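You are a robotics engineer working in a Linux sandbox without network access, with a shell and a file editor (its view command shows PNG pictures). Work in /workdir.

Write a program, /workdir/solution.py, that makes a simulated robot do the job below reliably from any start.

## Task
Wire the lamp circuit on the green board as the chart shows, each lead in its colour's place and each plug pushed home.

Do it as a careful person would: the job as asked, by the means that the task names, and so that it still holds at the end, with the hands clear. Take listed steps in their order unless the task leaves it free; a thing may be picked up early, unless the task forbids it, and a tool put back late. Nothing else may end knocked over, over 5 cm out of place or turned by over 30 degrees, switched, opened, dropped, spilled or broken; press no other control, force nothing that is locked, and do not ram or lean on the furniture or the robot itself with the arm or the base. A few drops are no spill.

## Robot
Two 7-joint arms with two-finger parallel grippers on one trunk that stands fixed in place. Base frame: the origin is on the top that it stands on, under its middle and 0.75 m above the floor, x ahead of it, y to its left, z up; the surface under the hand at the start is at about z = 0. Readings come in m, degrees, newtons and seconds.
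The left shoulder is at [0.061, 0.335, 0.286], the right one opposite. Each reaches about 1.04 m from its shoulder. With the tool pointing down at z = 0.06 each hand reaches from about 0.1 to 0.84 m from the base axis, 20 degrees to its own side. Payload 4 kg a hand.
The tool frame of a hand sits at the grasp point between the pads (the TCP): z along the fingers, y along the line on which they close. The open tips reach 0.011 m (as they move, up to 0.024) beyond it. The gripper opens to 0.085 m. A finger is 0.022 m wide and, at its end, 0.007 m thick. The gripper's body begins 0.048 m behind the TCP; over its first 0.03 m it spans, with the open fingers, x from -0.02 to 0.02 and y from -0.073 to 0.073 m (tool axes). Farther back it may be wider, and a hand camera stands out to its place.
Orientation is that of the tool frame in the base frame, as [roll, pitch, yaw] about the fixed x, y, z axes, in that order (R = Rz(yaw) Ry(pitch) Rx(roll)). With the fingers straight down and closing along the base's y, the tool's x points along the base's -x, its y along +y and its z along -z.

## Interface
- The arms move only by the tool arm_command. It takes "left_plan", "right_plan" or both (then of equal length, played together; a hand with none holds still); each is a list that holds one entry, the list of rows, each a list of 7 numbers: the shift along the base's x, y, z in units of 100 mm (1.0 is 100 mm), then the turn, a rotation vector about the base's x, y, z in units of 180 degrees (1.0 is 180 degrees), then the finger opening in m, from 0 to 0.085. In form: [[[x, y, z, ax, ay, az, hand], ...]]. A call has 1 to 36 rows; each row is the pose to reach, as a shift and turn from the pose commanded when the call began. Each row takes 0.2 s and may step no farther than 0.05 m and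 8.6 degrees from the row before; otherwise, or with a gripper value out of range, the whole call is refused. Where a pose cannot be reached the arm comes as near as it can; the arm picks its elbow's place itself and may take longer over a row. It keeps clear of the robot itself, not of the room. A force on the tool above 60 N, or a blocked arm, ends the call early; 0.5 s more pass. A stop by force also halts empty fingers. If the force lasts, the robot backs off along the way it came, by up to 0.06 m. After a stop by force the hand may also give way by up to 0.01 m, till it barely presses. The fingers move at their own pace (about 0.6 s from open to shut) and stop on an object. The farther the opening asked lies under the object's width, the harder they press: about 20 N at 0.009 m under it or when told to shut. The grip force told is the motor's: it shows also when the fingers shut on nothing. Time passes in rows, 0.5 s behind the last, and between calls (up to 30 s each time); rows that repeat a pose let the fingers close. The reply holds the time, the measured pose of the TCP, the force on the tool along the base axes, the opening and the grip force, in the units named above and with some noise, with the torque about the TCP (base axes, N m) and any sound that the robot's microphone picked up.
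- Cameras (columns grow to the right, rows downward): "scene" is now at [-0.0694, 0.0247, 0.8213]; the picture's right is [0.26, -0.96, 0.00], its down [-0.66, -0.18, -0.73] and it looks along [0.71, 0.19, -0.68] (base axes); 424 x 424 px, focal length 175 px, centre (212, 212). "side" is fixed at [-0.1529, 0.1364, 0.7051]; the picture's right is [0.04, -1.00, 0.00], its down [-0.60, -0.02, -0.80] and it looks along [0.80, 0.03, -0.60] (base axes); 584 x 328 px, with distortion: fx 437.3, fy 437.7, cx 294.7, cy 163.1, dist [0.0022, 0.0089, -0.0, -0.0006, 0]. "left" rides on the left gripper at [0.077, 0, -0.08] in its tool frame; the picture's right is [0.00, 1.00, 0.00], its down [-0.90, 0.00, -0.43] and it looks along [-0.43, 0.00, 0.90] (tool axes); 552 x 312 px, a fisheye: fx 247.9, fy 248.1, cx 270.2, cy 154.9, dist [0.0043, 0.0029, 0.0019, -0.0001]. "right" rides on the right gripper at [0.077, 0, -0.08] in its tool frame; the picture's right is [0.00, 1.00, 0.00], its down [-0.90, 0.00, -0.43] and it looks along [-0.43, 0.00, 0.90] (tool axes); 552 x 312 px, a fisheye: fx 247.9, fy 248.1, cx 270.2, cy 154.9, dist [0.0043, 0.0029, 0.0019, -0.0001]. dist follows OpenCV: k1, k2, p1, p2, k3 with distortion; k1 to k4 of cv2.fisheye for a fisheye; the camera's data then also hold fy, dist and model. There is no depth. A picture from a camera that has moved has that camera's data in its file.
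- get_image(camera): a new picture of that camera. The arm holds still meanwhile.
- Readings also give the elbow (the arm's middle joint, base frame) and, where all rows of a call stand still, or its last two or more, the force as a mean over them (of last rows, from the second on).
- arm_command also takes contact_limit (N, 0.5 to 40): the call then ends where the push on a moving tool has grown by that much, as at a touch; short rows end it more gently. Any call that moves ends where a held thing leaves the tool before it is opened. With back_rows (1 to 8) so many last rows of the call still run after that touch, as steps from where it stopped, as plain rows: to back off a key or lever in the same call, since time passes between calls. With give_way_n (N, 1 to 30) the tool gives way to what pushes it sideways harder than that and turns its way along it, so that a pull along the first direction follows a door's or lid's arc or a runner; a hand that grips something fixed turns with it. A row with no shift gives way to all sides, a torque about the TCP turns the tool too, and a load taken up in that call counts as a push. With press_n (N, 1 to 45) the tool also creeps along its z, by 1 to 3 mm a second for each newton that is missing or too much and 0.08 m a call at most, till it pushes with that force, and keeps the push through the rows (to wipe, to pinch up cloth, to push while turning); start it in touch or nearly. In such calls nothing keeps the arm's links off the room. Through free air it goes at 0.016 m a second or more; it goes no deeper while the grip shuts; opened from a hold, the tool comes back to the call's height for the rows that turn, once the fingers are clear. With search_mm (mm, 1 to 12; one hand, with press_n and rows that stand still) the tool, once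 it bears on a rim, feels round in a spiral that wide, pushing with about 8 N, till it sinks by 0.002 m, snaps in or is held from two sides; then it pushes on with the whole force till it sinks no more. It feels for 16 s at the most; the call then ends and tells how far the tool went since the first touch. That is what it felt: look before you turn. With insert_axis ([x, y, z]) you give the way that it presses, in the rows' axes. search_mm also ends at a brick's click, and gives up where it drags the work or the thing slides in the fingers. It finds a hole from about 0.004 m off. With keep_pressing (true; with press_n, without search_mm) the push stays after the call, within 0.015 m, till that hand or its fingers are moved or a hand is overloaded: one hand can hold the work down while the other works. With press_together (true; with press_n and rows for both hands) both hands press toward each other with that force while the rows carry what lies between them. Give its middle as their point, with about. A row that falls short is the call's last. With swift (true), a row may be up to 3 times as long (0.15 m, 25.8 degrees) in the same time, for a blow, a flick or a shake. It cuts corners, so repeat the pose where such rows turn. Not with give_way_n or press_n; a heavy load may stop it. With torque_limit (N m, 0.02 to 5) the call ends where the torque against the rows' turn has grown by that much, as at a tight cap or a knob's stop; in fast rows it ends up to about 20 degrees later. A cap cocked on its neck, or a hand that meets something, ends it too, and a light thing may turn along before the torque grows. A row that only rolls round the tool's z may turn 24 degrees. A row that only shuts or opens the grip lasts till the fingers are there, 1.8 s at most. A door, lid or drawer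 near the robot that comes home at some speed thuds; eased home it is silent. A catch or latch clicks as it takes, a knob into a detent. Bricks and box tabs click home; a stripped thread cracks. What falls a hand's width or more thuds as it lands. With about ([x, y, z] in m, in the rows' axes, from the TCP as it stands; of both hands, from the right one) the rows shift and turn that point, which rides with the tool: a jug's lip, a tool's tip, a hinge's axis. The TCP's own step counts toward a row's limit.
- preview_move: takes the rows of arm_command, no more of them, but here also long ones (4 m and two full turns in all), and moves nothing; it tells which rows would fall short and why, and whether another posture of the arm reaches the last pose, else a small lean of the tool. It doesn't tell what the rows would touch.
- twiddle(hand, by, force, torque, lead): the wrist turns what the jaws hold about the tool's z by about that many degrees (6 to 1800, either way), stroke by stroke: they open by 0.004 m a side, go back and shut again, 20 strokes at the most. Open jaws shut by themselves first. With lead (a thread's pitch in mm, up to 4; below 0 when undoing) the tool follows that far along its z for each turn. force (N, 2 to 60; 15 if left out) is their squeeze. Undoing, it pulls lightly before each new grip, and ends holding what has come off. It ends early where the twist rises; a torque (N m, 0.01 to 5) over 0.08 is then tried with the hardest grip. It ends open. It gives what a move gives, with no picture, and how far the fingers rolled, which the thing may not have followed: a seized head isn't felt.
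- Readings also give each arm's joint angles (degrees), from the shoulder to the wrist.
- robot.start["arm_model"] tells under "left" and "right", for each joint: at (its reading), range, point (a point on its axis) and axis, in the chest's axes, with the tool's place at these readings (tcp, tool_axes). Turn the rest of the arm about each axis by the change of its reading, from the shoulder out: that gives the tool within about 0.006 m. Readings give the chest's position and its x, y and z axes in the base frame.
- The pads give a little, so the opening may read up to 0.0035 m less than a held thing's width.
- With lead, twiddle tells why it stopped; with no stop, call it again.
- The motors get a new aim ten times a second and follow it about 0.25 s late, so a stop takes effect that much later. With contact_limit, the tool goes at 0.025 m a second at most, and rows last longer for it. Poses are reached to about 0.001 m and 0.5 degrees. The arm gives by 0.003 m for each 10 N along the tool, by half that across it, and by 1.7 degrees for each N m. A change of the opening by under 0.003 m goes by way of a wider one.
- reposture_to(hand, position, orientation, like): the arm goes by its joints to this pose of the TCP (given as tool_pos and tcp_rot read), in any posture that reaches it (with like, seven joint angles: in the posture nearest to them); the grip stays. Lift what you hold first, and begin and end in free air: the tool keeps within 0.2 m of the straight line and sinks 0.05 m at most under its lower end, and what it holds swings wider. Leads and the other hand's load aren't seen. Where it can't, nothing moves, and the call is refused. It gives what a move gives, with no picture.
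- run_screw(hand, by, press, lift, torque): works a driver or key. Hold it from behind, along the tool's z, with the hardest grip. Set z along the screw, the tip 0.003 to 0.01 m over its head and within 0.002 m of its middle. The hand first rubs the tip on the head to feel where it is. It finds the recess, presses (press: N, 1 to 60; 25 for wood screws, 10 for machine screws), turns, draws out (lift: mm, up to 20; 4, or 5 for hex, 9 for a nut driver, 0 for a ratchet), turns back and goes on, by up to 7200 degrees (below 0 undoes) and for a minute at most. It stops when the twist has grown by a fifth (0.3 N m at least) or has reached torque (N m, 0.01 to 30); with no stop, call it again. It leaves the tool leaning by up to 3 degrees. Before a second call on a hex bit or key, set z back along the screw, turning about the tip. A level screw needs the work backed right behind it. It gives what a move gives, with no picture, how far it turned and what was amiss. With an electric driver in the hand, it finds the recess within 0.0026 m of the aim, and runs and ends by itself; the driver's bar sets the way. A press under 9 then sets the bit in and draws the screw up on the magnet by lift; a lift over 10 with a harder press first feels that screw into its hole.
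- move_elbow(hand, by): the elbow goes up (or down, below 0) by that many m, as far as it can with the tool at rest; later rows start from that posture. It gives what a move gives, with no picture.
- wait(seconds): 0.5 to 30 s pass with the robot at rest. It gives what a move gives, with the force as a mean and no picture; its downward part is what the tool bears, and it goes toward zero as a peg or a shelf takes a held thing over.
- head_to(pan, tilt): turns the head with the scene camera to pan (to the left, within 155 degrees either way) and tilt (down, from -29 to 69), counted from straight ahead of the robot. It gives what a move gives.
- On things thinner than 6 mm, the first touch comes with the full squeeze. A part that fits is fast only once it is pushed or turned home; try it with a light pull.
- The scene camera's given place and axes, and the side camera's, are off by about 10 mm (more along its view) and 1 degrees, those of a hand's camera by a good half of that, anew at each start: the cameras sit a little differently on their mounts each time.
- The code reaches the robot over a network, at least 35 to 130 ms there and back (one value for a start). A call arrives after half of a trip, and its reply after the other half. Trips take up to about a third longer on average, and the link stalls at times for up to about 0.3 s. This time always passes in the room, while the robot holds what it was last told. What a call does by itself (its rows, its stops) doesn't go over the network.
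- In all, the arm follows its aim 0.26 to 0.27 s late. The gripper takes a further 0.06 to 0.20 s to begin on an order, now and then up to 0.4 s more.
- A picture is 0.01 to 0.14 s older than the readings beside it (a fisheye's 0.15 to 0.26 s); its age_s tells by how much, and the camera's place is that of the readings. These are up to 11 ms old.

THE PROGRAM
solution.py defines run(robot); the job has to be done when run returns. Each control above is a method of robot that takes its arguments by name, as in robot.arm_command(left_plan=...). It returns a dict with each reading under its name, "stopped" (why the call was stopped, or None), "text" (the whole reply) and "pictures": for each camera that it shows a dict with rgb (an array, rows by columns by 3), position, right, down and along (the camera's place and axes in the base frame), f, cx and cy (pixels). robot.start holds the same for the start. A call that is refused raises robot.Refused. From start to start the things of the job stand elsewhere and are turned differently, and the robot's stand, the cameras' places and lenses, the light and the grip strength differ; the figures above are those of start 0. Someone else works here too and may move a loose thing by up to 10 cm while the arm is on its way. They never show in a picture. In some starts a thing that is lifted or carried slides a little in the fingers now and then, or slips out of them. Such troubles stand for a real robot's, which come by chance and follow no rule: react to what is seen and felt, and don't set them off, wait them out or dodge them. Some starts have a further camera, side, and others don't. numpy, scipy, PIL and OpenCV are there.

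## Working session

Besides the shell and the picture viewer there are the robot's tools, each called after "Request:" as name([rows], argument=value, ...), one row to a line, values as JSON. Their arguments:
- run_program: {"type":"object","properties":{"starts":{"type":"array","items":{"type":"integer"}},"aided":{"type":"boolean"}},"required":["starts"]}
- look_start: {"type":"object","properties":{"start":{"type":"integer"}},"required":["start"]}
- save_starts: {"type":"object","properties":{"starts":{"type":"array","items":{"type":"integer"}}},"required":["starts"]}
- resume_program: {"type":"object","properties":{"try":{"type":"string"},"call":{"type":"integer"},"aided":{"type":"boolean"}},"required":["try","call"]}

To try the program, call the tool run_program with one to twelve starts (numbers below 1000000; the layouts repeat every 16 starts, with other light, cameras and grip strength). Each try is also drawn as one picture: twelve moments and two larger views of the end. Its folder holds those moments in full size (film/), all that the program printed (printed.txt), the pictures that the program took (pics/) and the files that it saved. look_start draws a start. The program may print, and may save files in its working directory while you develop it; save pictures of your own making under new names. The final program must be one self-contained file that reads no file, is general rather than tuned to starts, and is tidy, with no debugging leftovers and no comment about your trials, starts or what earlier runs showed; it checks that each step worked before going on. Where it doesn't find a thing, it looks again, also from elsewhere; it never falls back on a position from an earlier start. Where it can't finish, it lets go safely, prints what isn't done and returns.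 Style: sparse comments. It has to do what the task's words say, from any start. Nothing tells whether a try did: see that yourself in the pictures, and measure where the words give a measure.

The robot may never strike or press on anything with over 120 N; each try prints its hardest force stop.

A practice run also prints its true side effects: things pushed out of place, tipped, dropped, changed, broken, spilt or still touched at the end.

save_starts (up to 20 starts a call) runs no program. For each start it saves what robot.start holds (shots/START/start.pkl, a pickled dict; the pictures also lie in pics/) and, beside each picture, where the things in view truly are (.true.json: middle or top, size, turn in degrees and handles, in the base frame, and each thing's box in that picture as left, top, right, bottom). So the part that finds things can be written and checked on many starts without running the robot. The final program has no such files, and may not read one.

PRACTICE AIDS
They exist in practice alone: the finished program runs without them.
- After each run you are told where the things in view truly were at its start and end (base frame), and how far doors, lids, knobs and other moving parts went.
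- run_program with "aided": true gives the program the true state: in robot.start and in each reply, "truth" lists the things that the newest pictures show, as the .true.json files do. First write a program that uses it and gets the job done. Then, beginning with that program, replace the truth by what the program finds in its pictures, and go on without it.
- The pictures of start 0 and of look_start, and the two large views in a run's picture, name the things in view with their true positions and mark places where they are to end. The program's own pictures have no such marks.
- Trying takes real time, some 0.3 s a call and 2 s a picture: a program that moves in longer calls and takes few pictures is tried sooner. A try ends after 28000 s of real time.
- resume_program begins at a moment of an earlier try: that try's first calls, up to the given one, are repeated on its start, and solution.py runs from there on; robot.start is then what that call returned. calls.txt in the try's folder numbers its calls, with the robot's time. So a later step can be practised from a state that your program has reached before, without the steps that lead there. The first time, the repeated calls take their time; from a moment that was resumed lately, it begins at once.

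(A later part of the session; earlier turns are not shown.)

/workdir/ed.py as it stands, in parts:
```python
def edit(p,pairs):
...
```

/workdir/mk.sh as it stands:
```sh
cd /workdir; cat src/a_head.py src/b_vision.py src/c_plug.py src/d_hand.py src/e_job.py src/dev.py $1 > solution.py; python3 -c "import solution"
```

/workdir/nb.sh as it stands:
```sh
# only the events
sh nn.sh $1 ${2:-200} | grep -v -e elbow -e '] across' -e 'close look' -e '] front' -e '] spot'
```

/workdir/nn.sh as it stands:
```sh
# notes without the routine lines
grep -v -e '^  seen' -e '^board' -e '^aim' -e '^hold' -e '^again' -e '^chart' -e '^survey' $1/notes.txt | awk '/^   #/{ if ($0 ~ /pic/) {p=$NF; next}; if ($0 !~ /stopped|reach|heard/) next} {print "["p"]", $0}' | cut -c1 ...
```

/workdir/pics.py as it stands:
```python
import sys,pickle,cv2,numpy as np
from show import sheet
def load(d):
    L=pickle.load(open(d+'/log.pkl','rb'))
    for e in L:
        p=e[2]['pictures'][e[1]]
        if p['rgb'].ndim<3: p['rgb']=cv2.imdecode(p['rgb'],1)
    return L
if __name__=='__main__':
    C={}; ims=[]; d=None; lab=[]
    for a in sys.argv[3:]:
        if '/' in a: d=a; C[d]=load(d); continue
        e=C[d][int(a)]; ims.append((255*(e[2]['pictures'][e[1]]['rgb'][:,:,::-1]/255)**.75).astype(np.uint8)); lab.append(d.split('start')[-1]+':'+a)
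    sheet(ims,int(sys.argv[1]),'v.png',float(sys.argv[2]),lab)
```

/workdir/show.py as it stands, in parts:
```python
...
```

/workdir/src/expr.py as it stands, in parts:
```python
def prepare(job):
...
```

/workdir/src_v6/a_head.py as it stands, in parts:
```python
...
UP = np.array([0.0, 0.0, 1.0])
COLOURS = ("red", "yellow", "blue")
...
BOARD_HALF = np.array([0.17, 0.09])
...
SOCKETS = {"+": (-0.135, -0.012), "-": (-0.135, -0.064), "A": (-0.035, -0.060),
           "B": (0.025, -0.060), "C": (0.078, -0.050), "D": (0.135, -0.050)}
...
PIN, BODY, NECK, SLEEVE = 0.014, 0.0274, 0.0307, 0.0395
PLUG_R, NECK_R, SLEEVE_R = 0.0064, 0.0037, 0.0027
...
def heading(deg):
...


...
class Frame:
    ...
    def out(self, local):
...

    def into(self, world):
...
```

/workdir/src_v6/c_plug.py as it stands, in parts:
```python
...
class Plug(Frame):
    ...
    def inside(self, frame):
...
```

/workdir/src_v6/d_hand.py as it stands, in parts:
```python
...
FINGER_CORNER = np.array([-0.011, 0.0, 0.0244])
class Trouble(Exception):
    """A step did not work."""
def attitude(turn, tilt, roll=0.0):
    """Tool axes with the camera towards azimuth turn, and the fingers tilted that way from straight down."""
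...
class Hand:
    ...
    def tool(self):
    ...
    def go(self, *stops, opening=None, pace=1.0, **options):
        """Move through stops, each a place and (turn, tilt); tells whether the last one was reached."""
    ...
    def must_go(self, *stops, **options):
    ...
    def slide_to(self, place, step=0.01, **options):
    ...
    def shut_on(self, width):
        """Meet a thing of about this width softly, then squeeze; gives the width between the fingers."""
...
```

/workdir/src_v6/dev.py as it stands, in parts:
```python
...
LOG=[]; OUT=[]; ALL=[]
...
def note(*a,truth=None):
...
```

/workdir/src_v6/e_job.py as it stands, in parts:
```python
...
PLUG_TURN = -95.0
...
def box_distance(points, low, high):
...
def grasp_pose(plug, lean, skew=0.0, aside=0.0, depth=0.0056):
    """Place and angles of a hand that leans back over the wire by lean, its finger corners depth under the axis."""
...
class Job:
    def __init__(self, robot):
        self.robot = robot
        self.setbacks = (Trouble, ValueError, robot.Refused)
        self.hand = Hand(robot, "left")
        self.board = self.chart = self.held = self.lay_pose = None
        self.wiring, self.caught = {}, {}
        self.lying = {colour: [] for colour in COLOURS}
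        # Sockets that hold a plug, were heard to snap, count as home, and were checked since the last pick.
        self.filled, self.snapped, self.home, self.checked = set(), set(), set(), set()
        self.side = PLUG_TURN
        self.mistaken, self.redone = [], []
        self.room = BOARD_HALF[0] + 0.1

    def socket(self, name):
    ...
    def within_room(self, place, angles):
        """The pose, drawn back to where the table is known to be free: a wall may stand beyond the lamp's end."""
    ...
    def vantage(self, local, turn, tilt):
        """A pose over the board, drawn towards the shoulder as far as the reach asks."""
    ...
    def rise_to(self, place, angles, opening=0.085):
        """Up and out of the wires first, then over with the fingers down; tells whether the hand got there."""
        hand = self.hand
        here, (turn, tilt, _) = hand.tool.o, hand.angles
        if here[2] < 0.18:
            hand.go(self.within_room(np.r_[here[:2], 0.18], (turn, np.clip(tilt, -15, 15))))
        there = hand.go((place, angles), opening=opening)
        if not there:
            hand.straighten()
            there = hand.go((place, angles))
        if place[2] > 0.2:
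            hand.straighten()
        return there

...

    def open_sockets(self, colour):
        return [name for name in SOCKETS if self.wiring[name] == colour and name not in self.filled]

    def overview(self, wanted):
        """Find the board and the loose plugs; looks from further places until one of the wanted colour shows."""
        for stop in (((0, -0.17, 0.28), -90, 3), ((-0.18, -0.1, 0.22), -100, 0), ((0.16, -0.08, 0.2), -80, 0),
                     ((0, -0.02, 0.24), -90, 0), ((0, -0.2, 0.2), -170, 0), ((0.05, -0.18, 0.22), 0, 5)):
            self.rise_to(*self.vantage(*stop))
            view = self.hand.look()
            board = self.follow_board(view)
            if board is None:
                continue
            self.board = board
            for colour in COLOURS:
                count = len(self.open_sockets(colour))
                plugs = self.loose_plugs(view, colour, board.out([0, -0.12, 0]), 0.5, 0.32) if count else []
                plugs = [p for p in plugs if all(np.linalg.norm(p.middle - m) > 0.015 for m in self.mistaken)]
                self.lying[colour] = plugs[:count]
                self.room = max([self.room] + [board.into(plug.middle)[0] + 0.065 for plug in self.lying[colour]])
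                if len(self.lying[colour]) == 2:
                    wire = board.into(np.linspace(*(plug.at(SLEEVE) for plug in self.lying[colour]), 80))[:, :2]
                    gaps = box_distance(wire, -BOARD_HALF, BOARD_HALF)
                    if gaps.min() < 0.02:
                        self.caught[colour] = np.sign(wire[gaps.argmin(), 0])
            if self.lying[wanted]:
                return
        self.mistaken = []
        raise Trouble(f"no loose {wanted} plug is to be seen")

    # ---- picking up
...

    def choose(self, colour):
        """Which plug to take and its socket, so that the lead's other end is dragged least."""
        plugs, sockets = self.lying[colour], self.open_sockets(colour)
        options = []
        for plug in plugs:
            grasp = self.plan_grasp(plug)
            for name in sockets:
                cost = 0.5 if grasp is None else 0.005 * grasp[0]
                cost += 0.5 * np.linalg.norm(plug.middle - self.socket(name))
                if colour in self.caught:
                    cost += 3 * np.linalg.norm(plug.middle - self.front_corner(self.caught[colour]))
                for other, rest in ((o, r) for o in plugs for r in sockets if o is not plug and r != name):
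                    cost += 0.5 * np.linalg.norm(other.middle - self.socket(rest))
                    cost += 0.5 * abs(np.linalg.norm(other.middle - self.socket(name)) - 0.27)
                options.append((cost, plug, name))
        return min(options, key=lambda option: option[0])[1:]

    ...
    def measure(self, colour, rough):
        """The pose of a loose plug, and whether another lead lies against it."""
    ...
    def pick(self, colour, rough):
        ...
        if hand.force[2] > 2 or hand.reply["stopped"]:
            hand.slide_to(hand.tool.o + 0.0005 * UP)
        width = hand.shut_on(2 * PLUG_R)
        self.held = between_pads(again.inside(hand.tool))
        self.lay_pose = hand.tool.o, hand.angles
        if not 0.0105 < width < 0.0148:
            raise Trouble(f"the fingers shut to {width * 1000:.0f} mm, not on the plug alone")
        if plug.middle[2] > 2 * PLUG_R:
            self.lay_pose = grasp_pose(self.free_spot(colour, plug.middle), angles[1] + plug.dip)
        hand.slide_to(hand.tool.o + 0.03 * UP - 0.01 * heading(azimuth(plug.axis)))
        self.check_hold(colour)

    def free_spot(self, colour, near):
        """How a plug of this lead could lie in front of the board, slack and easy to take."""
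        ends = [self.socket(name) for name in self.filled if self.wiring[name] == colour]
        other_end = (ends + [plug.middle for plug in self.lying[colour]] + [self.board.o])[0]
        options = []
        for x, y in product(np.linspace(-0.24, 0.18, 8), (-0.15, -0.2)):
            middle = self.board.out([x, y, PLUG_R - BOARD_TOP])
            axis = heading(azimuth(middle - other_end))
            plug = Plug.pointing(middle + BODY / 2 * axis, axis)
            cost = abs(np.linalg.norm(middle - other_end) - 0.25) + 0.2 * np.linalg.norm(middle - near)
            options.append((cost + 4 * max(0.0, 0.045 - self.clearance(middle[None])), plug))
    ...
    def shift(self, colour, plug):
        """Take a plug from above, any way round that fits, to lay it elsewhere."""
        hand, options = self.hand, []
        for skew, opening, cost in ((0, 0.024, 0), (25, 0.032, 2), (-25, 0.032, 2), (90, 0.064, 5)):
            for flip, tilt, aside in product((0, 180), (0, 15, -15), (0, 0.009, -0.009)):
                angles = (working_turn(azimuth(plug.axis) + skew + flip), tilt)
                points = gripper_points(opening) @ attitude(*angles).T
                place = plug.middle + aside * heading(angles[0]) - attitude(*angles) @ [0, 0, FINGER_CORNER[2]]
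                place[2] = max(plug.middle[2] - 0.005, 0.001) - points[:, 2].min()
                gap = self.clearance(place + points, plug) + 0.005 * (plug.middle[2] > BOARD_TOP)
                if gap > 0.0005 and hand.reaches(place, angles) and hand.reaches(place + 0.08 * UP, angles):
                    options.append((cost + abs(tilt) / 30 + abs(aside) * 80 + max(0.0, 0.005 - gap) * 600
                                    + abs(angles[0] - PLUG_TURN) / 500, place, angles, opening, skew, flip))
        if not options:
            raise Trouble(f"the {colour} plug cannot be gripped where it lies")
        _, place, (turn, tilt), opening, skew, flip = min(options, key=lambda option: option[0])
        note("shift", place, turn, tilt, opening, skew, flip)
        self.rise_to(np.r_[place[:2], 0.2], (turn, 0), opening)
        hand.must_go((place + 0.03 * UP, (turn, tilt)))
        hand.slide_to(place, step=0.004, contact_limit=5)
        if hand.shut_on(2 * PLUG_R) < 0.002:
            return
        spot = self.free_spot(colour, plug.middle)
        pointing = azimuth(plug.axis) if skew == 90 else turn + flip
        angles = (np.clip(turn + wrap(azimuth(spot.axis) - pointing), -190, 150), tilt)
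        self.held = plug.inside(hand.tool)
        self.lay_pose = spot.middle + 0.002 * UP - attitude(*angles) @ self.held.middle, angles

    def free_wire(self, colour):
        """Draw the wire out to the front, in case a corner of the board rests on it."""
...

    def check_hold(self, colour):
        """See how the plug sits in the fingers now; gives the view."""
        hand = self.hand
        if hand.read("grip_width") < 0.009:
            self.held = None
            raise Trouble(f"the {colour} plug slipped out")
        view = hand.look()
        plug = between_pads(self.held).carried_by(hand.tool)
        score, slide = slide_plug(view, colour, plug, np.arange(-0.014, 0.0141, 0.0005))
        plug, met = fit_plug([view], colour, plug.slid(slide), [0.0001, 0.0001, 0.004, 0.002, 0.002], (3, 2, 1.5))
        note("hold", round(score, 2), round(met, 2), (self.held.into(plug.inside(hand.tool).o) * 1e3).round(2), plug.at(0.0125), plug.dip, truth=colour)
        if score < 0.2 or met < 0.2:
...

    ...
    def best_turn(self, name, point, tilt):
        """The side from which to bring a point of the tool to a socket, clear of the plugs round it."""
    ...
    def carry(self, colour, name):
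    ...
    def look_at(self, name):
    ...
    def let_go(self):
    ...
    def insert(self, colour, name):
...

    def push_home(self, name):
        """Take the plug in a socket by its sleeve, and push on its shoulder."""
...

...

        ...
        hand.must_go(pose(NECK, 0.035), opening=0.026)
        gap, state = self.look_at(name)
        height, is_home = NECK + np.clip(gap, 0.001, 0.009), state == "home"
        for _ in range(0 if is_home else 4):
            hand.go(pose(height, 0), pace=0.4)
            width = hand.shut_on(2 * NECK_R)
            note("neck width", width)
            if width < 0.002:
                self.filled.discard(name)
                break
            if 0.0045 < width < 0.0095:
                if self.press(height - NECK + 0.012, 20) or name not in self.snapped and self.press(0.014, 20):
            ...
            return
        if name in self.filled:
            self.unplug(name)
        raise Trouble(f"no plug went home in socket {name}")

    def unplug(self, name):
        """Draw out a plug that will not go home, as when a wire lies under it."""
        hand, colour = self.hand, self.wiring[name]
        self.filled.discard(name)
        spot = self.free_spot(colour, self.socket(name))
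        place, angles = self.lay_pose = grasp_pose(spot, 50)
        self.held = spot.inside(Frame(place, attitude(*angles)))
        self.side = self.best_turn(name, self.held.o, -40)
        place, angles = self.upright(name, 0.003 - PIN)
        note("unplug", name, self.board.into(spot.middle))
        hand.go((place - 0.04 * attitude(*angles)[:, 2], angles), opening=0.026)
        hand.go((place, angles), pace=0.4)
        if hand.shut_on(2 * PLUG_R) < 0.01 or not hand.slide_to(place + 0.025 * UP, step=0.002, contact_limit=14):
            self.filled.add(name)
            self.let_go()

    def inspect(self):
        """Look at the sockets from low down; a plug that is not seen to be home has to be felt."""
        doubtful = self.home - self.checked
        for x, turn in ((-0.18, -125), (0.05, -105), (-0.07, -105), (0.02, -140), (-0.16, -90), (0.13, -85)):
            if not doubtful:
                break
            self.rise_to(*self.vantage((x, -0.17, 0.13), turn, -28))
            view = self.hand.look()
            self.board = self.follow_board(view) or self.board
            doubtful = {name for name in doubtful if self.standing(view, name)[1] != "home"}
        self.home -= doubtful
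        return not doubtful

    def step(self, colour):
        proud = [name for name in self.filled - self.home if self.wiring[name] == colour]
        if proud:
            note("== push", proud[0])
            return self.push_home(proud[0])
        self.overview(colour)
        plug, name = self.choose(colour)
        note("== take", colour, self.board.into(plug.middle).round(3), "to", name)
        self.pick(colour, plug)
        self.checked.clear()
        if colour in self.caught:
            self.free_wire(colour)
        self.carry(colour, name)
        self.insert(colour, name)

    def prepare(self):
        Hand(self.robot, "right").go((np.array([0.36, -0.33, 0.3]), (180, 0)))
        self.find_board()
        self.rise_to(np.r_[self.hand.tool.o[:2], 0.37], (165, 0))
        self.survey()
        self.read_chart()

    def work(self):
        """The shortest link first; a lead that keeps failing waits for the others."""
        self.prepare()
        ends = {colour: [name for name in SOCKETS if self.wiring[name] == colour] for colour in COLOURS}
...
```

View /workdir/v.png

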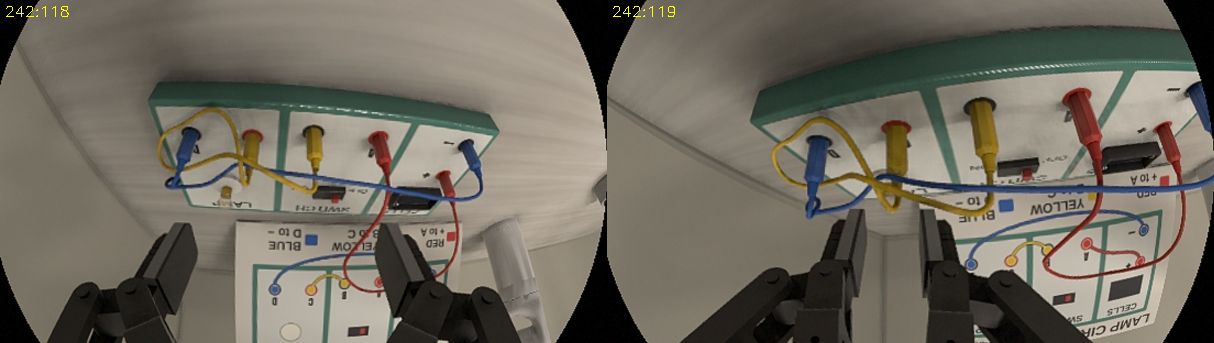

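```bash
cd /workdir && python3 - <<'E'
from ed import edit
edit('src/e_job.py',[
("""        self.mistaken, self.redone = [], []
""","""        self.mistaken, self.redone = [], []
        self.tried, self.hoisted = {colour: [] for colour in COLOURS}, set()
"""),
("""    def open_sockets(self, colour):
        return [name for name in SOCKETS if self.wiring[name] == colour and name not in self.filled]
""","""    def open_sockets(self, colour):
        return [name for name in SOCKETS if self.wiring[name] == colour and name not in self.filled]

    def filled_sockets(self, colour):
        return [name for name in SOCKETS if self.wiring[name] == colour and name in self.filled]
"""),
("""            if self.lying[wanted]:
                return
        self.mistaken = []
        raise Trouble(f"no loose {wanted} plug is to be seen")
""","""            if self.lying[wanted]:
                return
        self.mistaken, self.lying[wanted] = [], []
"""),
("""    def choose(self, colour):
        \"\"\"Which plug to take and its socket, so that the lead's other end is dragged least.\"\"\"
        plugs, sockets = self.lying[colour], self.open_sockets(colour)
        options = []
""","""    def is_awkward(self, colour, plug):
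        \"\"\"Whether a plug has escaped the fingers twice, or lies on the board, where they may hook a standing wire.\"\"\"
        escapes = sum(np.linalg.norm(plug.middle - place) < 0.05 for place in self.tried[colour])
        on_board = box_distance(self.board.into(plug.middle)[:2], -BOARD_HALF, BOARD_HALF) < 0.005
        return escapes > 1 or on_board and colour not in self.hoisted

    def choose(self, colour):
        \"\"\"Which plug to take and its socket, so that the lead's other end is dragged least.\"\"\"
        plugs, sockets = self.lying[colour], self.open_sockets(colour)
        if not plugs:
            self.hoisted.discard(colour)
            raise Trouble(f"no loose {colour} plug is to be seen")
        options = []
"""),
("""                cost += 0.5 * np.linalg.norm(plug.middle - self.socket(name))
                if colour""","""                cost += 0.5 * np.linalg.norm(plug.middle - self.socket(name)) + 3 * self.is_awkward(colour, plug)
                if colour"""),
("""        hand = self.hand
        plug, crowded = self.measure(colour, rough)
""","""        hand = self.hand
        self.tried[colour].append(rough.middle)
        plug, crowded = self.measure(colour, rough)
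"""),
("""        self.check_hold(colour)

    def free_spot(self, colour, near):
        \"\"\"How a plug of this lead could lie in front of the board, slack and easy to take.\"\"\"
        ends = [self.socket(name) for name in self.filled if self.wiring[name] == colour]
        other_end = (ends + [plug.middle for plug in self.lying[colour]] + [self.board.o])[0]
        options = []
""","""        self.check_hold(colour)
        self.tried[colour].remove(rough.middle)
        self.hoisted.discard(colour)

    def other_end(self, colour):
        ends = [self.socket(name) for name in self.filled_sockets(colour)]
        return (ends + [plug.middle for plug in self.lying[colour]] + [self.board.o])[0]

    def free_spot(self, other_end, near):
        \"\"\"How a plug could lie in front of the board, slack and easy to take.\"\"\"
        options = []
"""),
("grasp_pose(self.free_spot(colour, plug.middle), angles","grasp_pose(self.free_spot(self.other_end(colour), plug.middle), angles"),
("spot = self.free_spot(colour, plug.middle)","spot = self.free_spot(self.other_end(colour), plug.middle)"),
("""    def check_hold(self, colour):""","""    def hoist(self, colour, name):
        \"\"\"Lift the whole lead by the held plug, and trail its loose end onto the table on the way to a socket.\"\"\"
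        hand, socket = self.hand, self.socket(name)
        self.lying[colour], self.tried[colour] = [], []
        self.hoisted.add(colour)
        self.caught.pop(colour, None)
        here, (top, angles) = hand.tool.o, self.vantage((-0.03, -0.22, 0.4), PLUG_TURN - self.board.yaw, 0)
        halfway = self.within_room(np.r_[(here + top)[:2] / 2, 0.2], (hand.angles[0], 0))
        hangs = hand.go((here + 0.04 * UP, hand.angles), halfway, (top, angles), contact_limit=4)
        note("hoisted", hangs, hand.force)
        self.check_hold(colour)
        spot = self.free_spot(socket, top).middle
        note("landing", self.board.into(spot))
        way = [(spot + 0.05 * heading(PLUG_TURN), 0.33), ((spot + socket) / 2 + 0.05 * heading(PLUG_TURN), 0.2),
               (socket + 0.08 * heading(PLUG_TURN), 0.13)]
        hand.go(*(self.vantage(self.board.into(np.r_[place[:2], height]), PLUG_TURN - self.board.yaw, 0)
                  for place, height in way[0 if hangs else 2:]), contact_limit=5)

    def check_hold(self, colour):"""),
(("    def push_home(self, name):","        gap, state = self.look_at(name)"),'''    def come_before(self, place, angles):
        """Bring the open fingers from the front to a little short of a pose at a socket."""
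        hand, fingers = self.hand, attitude(*angles)[:, 2]
        if np.linalg.norm(hand.tool.o - place + 0.04 * fingers) > 0.06:
            self.rise_to(place + 0.09 * UP - 0.08 * fingers, (angles[0], -10), 0.026)
            hand.must_go((place - 0.09 * fingers, angles))
        hand.must_go((place - 0.035 * fingers, angles), opening=0.026)

    def push_home(self, name):
        """Take the plug in a socket by its sleeve, and push on its shoulder."""
        hand = self.hand
        corner, tilt = FINGER_CORNER * [-1, 1, 1], -42
        turn = self.best_turn(name, corner + [0.018, 0, 0.02], tilt)

        def pose(height):
            return self.socket(name) + height * UP - attitude(turn, tilt) @ corner, (turn, tilt)

        self.come_before(*pose(NECK))
'''),
("hand.go(pose(height, 0), pace=0.4)","hand.go(pose(height), pace=0.4)"),
("""            if width < 0.002:
                self.filled.discard(name)
                break
""","""            if width < 0.002:
                break
"""),
(("""        if name in self.filled:
            self.unplug(name)""","    def inspect(self):"),'''        self.unplug(name)
        raise Trouble(f"the plug did not go home in socket {name}")

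    def unplug(self, name):
        """Take the plug in a socket by its body, and draw it out."""
        hand, colour = self.hand, self.wiring[name]
        self.home.discard(name)
        self.filled.discard(name)
        spot = self.free_spot(self.other_end(colour), self.socket(name))
        self.filled.add(name)
        place, angles = self.lay_pose = grasp_pose(spot, 50)
        hold = spot.inside(Frame(place, attitude(*angles)))
        self.side = self.best_turn(name, hold.o, -40)
        note("unplug", name, self.board.into(spot.middle))

        def pose(gap):
            return self.socket(name) + gap * UP - attitude(self.side, -40) @ hold.o, (self.side, -40)

        self.come_before(*pose(0.0))
        gap, state = self.look_at(name)
        hand.go(pose(np.clip(gap, 0.0, 0.008) if state else 0.001), pace=0.4)
        width = hand.shut_on(2 * PLUG_R)
        if width < 0.002 and state is None:
            self.filled.discard(name)
        if width < 0.01 or not hand.slide_to(hand.tool.o + 0.025 * UP, step=0.002, contact_limit=14):
            self.let_go()
            raise Trouble(f"no plug came out of socket {name}")
        self.filled.discard(name)
        self.held = hold
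        self.check_hold(colour)

'''),
(("    def step(self, colour):","    def prepare(self):"),'''    def step(self, colour):
        seated = self.filled_sockets(colour)
        for name in set(seated) - self.home:
            note("== push", name)
            return self.push_home(name)
        self.overview(colour)
        self.checked.clear()
        awkward = [self.is_awkward(colour, plug) for plug in self.lying[colour]]
        if seated and (any(awkward) or not awkward and colour not in self.hoisted):
            name = seated[0]
            note("== relay", colour, name)
            self.unplug(name)
            self.hoist(colour, name)
        else:
            plug, name = self.choose(colour)
            note("== take", colour, self.board.into(plug.middle).round(3), "to", name)
            self.pick(colour, plug)
            if colour in self.caught:
                self.free_wire(colour)
            if any(self.is_awkward(colour, other) for other in self.lying[colour]):
                self.hoist(colour, name)
        self.carry(colour, name)
        self.insert(colour, name)

'''),
])
edit('src/e_job.py',[("self.tried[colour].remove(rough.middle)","self.tried[colour].pop()")])
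E
python3 mkres.py runs/043_start240 49 "pass" && cat > src/hlog.py <<'E'

_hoist=Job.hoist
def hoist(self,colour,name):
    hand=self.hand; real=hand.play
    def play(poses,**o):
        for i in range(0,len(poses),4):
            ok=real(poses[i:i+4],**o)
            self.robot.get_image(camera='scene'); self.robot.get_image(camera='right')
            T={}
            for e in LOG[-2:]:
                T.update({tuple(t['centre']):t.get('tilt') for t in e[2].get('truth',[]) if t['name']==colour+' plug'})
            note('HO',self.board.into(hand.tool.o).round(3),[(self.board.into(np.array(c)).round(3),t) for c,t in T.items()])
            if not ok: return False
        return True
    hand.play=play
    try: return _hoist(self,colour,name)
    finally: hand.play=real
Job.hoist=hoist
E
sh mk.sh "src/expr.py src/hlog.py"
```

```text
call 161
```

Request:
resume_program(try="043_start240", call=161, aided=true)

```text
start 240: the program ran to its end; ended at 822 s after 240 calls; force stops 0; side effects: none; picture: runs/049_start240/film.png
truly, at the start (base frame, m): red lead middle [0.683, 0.278, 0.003]; red plug middle [0.545, 0.118, 0.006], turned -76.0 degrees; red plug middle [0.822, 0.439, 0.006], turned -79.0 degrees; yellow lead middle [0.533, 0.177, 0.003]; yellow plug middle [0.396, 0.015, 0.006], turned -100.0 degrees; yellow plug middle [0.67, 0.339, 0.006], turned -106.0 degrees; blue lead middle [0.541, 0.29, 0.003]; blue plug middle [0.402, 0.13, 0.006], turned -126.0 degrees; blue plug middle [0.68, 0.45, 0.006], turned -64.0 degrees; slide switch middle [0.412, 0.403, 0.044], slid to 0.0 (shut 0.0, open 0.014); wiring chart middle [0.237, 0.558, 0.133], turned 43.0 degrees; circuit board middle [0.44, 0.39, 0.033], turned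 42.0 degrees
truly, at the end (base frame, m): red lead middle [0.476, 0.439, 0.063]; red plug middle [0.455, 0.322, 0.045], turned -139.0 degrees; red plug middle [0.597, 0.432, 0.101], turned -133.0 degrees; yellow lead middle [0.569, 0.439, 0.074]; yellow plug middle [0.499, 0.363, 0.045], turned 178.0 degrees; yellow plug middle [0.531, 0.406, 0.045], turned -148.0 degrees; blue lead middle [0.511, 0.358, 0.082]; blue plug middle [0.384, 0.252, 0.045], turned -96.0 degrees; blue plug middle [0.574, 0.444, 0.045], turned 103.0 degrees; slide switch middle [0.413, 0.403, 0.044], slid to 0.0 (shut 0.0, open 0.014); circuit board middle [0.44, 0.39, 0.033], turned 42.0 degrees
truly, parts that move: slide switch slides from 0 (shut) to 14 (open) mm: 0 at the start, 0 to 0 on the way, 0 at the end
Trying again: the fingers shut to 0 mm, not on the plug alone.
Trying again: the fingers shut to 0 mm, not on the plug alone.
Trying again: stopped in row 14 (left hand): the arm was blocked (forearm on something outside); the commanded pose is now the measured one.
Trying again: the red plug lay awkwardly.
Trying again: two views of the red plug do not agree.
Trying again: two views of the red plug do not agree.
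Trying again: the red plug is not where it seemed to be.
Trying again: the red plug has moved.
Not done: no plug is home in +.
```

```bash
cd /workdir && sh nb.sh runs/049_start240 230 | grep -v -e "contact_limit': 3.5" -e "contact_limit': 15" -e 'move l' | sed 's/q \[[^]]*\] e//; s/array//g' | cut -c1-170 | grep -v -e '] poke' -e pressed | head -50
```

```text
[1] == relay red A 
[1] unplug A [ 0.18   -0.2    -0.0256] 
[2] stands A 0.65 0.84 [0. 0. 1.] [([0.455, 0.322, 0.045], 0), ([0.475, 0.363, 0.039], 90)]
[2]    #11 360.6 arm_ l {'contact_limit': 14} [0.4526, 0.3039, 0.0905] [-95 -40   0] F [0.05, 0.08, -0.56] w 0.0127 24.3  0.6007  {'heard': 'pop'}
[5] HO [-0.045 -0.094  0.119] [(([-0.037, -0.086,  0.095]), 12), (([ 0.007, -0.044,  0.007]), 90)] 
[7] HO [-0.041 -0.139  0.163] [(([-0.04 , -0.138,  0.136]), 36), (([ 0.007, -0.045,  0.007]), 91)] 
[9] HO [-0.034 -0.184  0.292] [(([-0.034, -0.185,  0.265]), 40), (([ 0.011, -0.055,  0.008]), 83)] 
[11] HO [-0.032 -0.219  0.4  ] [(([-0.032, -0.219,  0.373]), 39), (([ 0.008, -0.146,  0.044]), 34), (([ 0.008, -0.147,  0.044]), 34)] 
[13] HO [-0.03  -0.22   0.401] [(([-0.03 , -0.221,  0.373]), 40), (([ 0.01 , -0.16 ,  0.043]), 35), (([ 0.009, -0.16 ,  0.042]), 35)] 
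[13] hoisted True [ 0.3  0.  -1. ] 
[14] landing [ 0.18   -0.2    -0.0256] 
[16] HO [ 0.07  -0.218  0.337] [(([ 0.07 , -0.218,  0.31 ]), 40), (([ 0.065, -0.168, -0.012]), 44), (([ 0.066, -0.169, -0.012]), 44)] 
[18] HO [ 0.08  -0.189  0.231] [(([ 0.08 , -0.189,  0.204]), 40), (([ 0.081, -0.156, -0.026]), 90)] 
[20] HO [-0.029 -0.139  0.133] [(([-0.029, -0.139,  0.107]), 40), (([ 0.082, -0.156, -0.026]), 90)] 
[22] HO [-0.093 -0.115  0.098] [(([-0.094, -0.115,  0.072]), 40), (([ 0.082, -0.156, -0.026]), 90)] 
[24] HO [-0.094 -0.115  0.098] [(([-0.094, -0.115,  0.072]), 40), (([ 0.082, -0.156, -0.026]), 90)] 
[28] stands A 0.74 1.0 [0. 0. 1.] [([0.455, 0.322, 0.045], 0), ([0.606, 0.332, 0.006], 90)]
[29] == take red [ 0.082 -0.155 -0.026] to + 
[31] measured 1.0 1.0 [0.6049 0.3322 0.0065] -0.2903 [([0.455, 0.322, 0.045], 0), ([0.606, 0.332, 0.006], 90)]
[31] grasp (-0.3, ([0.5885, 0.342 , 0.0279]), (-30.88719902040762, 50.0), 0.023) True 
[32]    #70 452.8 arm_ l  [0.5899, 0.3414, 0.0338] [-32  50   0] F [0.19, 0.5, 2.79] w 0.01 16.4  0.5409 stopped in row 4 (left hand): the held thing left the tool; the c
[32] !! Trying again: the fingers shut to 0 mm, not on the plug alone.
[33] == take red [ 0.081 -0.157 -0.026] to + 
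[35] measured 1.0 1.0 [0.6058 0.3294 0.0085] -6.1051 [([0.455, 0.322, 0.045], 0), ([0.606, 0.329, 0.008], 96)]
[35] grasp (1.0, ([0.5928, 0.3401, 0.0264]), (-39.34868835088304, 46.10509397836826), 0.03) False 
[36] !! Trying again: the fingers shut to 0 mm, not on the plug alone.
[37] == take red [0.122 0.009 0.006] to + 
[37]    #96 515.6 arm_ l  [0.6337, 0.5395, 0.1526] [-90  22   0] F [-0.4, 0.0, -0.2] w 0.0397 0.1  0.512 stopped in row 14 (left hand): the arm was blocked (forearm on so
[37] !! Trying again: stopped in row 14 (left hand): the arm was blocked (forearm on something outside); the commanded pose is now the measured one.
[38] == take blue [-0.207 -0.166 -0.026] to - 
[40] measured 1.0 0.86 [0.4021 0.1311 0.0063] 0.2026 [([0.402, 0.13, 0.006], 90), ([0.68, 0.45, 0.006], 90)]
[40] grasp (0.0, ([0.4144, 0.1457, 0.0249]), (-130.3638978563474, 50.0), 0.03) False 
[46] stands - 0.84 0.67 [0.3 0.  0.1] [([0.384, 0.252, 0.045], 1), ([0.669, 0.431, 0.006], 90)]
[47] == take blue [ 0.199 -0.125 -0.026] to D 
[49] measured 1.0 1.0 [0.6695 0.4306 0.0066] 0.8619 [([0.384, 0.252, 0.045], 1), ([0.669, 0.431, 0.006], 90)]
[49] grasp (0.3, ([0.6575, 0.4157, 0.0249]), (51.12427584983209, 50.0), 0.023) False 
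[56] stands D 0.84 0.85 [-0.2 -0.   0.9] [([0.384, 0.252, 0.045], 0), ([0.574, 0.445, 0.045], 1)]
[57] == take red [0.129 0.017 0.006] to + 
[59] measured 1.0 0.9 [0.5265 0.4764 0.0396] -2.9519 [([0.455, 0.322, 0.045], 0), ([0.527, 0.475, 0.04], 94)]
[59] shift [0.5312 0.4689 0.059 ] -58.4012 0 0.032 25 0 
[59] !! Trying again: the red plug lay awkwardly.
[59]    #172 674.3 arm_ l {'contact_limit': 8} [0.6284, 0.4259, 0.1132] [-6 -1 -1] F [-3.7, 0.2, -0.2] w 0.0127 28.2  0.5662 stopped in row 12 (left hand): the force on t
[60] == take red [ 0.186 -0.016 -0.026] to + 
[62] measured 0.61 0.35 [0.5928 0.4432 0.0976] 4.279 [([0.455, 0.322, 0.045], 0), ([0.597, 0.432, 0.101], 114)]
[64] measured 0.6 0.6 [0.5928 0.4478 0.0924] 24.5667 [([0.455, 0.322, 0.045], 0), ([0.597, 0.432, 0.101], 114)]
[64] !! Trying again: two views of the red plug do not agree.
[65] == take red [-0.015  0.027  0.006] to + 
[67] measured 0.52 0.32 [0.4235 0.4015 0.0708] -16.5636 [([0.455, 0.322, 0.045], 0), ([0.597, 0.432, 0.101], 114)]
[69] measured 0.59 0.38 [0.4242 0.4034 0.0689] -14.8729 [([0.455, 0.322, 0.045], 0), ([0.597, 0.432, 0.101], 114)]
[69] !! Trying again: two views of the red plug do not agree.
```

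```bash
cd /workdir; cp solution_clean_047.py solution.py; grep -A44 '^== take red \[ 0.082' runs/049_start240/notes.txt | grep -v -e elbow -e seen | sed 's/q \[[^]]*\] e//; s/array//g' | cut -c1-200 | head -24; grep -A22 '^measured 1.0 1.0 \[0.6058' runs/049_start240/notes.txt | grep -v -e elbow -e seen | sed 's/q \[[^]]*\] e//; s/array//g' | cut -c1-200;  python3 pics.py 2 1 runs/049_start240 29 31 32 35 36 37
```

```text
== take red [ 0.082 -0.155 -0.026] to + 
   #59 434.0 arm_ l  [0.4985, 0.2665, 0.0981] [-30  28   0] F [0.31, 0.08, -0.05] w 0.0393 0.0  0.651  
   #60 pic left 30
   #61 436.9 arm_ l  [0.579, 0.4043, 0.0799] [-30  28   0] F [-0.34, -0.19, 0.13] w 0.0393 0.0  0.6075  
   #62 pic left 31
measured 1.0 1.0 [0.6049 0.3322 0.0065] -0.2903 [([0.455, 0.322, 0.045], 0), ([0.606, 0.332, 0.006], 90)]
grasp (-0.3, ([0.5885, 0.342 , 0.0279]), (-30.88719902040762, 50.0), 0.023) True 
   #63 439.1 arm_ l  [0.5831, 0.3732, 0.0788] [-31  39   0] F [0.16, 0.12, 0.16] w 0.023 0.1  0.5587  
   #64 444.0 move l  [0.5829, 0.3731, 0.0791] [-31  39   0] F [-0.7, 0.5, -0.1] w 0.023 0.2  0.5961  {'left hand out of reach, approached as far as the arm can': 'row 1'}
   #65 445.8 arm_ l  [0.5878, 0.3406, 0.0777] [-30  50   0] F [0.22, 0.23, 0.21] w 0.023 0.2  0.5748  
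   #66 447.6 arm_ l  [0.5889, 0.3414, 0.0455] [-31  50   0] F [0.54, 0.16, 0.6] w 0.023 0.0  0.5521  
   #67 pic left 32
again [0.3976 0.1897 0.0111] 1.0 
   #68 449.7 arm_ l  [0.59, 0.3423, 0.0307] [-31  49   1] F [1.11, 1.06, 5.4] w 0.023 0.1  0.5389  
   #69 451.1 arm_ l  [0.5907, 0.342, 0.0323] [-31  50   0] F [-0.04, 0.63, 2.2] w 0.023 0.1  0.5389  
   #70 452.8 arm_ l  [0.5899, 0.3414, 0.0338] [-32  50   0] F [0.19, 0.5, 2.79] w 0.01 16.4  0.5409 stopped in row 4 (left hand): the held thing left the tool; the commanded pose is now the  
   #71 454.4 arm_ l  [0.5907, 0.3426, 0.0366] [-32  50   0] F [0.54, 1.05, 5.57] w 0.0 18.8  0.5394  
!! Trying again: the fingers shut to 0 mm, not on the plug alone.
   #72 456.6 arm_ l  [0.5906, 0.3426, 0.0369] [-32  50   0] F [0.13, 0.26, 0.6] w 0.0138 0.1  0.5394  
   #73 458.5 arm_ l  [0.5644, 0.3579, 0.0595] [-32  50   1] F [0.59, -0.15, -0.32] w 0.0138 0.1  0.5647  
   #74 462.5 arm_ l  [0.5642, 0.3582, 0.1786] [-32  15   0] F [-0.15, 0.19, -0.08] w 0.0138 0.1  0.6586  
   #75 464.9 arm_ l  [0.5536, 0.2646, 0.3106] [-47   3   0] F [0.1, -0.18, 0.76] w 0.0852 0.0  0.6639  
   #76 476.8 repo l  [0.5539, 0.2648, 0.3101] [-47   3   0] F [-0.5, -0.5, 0.5] w 0.0852 0.0  0.6664  
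   #77 pic left 33
measured 1.0 1.0 [0.6058 0.3294 0.0085] -6.1051 [([0.455, 0.322, 0.045], 0), ([0.606, 0.329, 0.008], 96)]
grasp (1.0, ([0.5928, 0.3401, 0.0264]), (-39.34868835088304, 46.10509397836826), 0.03) False 
   #82 487.5 arm_ l  [0.5903, 0.3703, 0.078] [-37  37   0] F [0.07, 0.04, -0.19] w 0.0304 0.1  0.5658  
   #83 490.3 move l  [0.5903, 0.3705, 0.0782] [-37  37   0] F [-0.2, 0.0, 0.7] w 0.0304 0.1  0.6038  {'left hand out of reach, approached as far as the arm can': 'row 1'}
   #84 492.1 arm_ l  [0.5916, 0.3405, 0.0772] [-40  46   0] F [-0.18, -0.05, 0.12] w 0.0304 0.1  0.5755  
   #85 493.8 arm_ l  [0.5918, 0.3408, 0.0455] [-39  45   0] F [-0.5, 0.73, 4.45] w 0.0304 0.0  0.5541  
   #86 pic left 36
again [ 0.0283 -0.3355  0.0344] 1.0 
   #87 495.9 arm_ l  [0.5921, 0.3432, 0.0391] [-40  43   2] F [-5.09, 3.41, 26.69] w 0.0304 0.1  0.5595  
   #88 497.3 arm_ l  [0.5911, 0.3425, 0.0416] [-39  45   0] F [-0.68, 0.67, 5.7] w 0.0304 0.0  0.558  
   #89 498.9 arm_ l  [0.5911, 0.3427, 0.0415] [-39  45   1] F [-1.15, 0.35, 5.16] w 0.0112 0.2  0.5568  
   #90 500.6 arm_ l  [0.5911, 0.3429, 0.0416] [-39  46   0] F [-1.28, 0.73, 5.91] w 0.0 21.4  0.5568  
!! Trying again: the fingers shut to 0 mm, not on the plug alone.
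   #91 503.1 arm_ l  [0.5906, 0.3435, 0.0428] [-39  45   1] F [-0.59, 0.49, 0.94] w 0.0142 0.0  0.5571  
   #92 505.1 arm_ l  [0.5685, 0.3606, 0.0698] [-39  46   0] F [-0.03, -0.25, 0.07] w 0.0142 0.1  0.5811  
   #93 507.9 arm_ l  [0.569, 0.361, 0.179] [-39  15   0] F [0.26, 0.37, 0.21] w 0.0142 0.0  0.654  
   #94 510.3 arm_ l  [0.5531, 0.2643, 0.3123] [-48   3   0] F [0.06, -0.04, 0.17] w 0.0854 0.0  0.6648  
   #95 pic left 37
```

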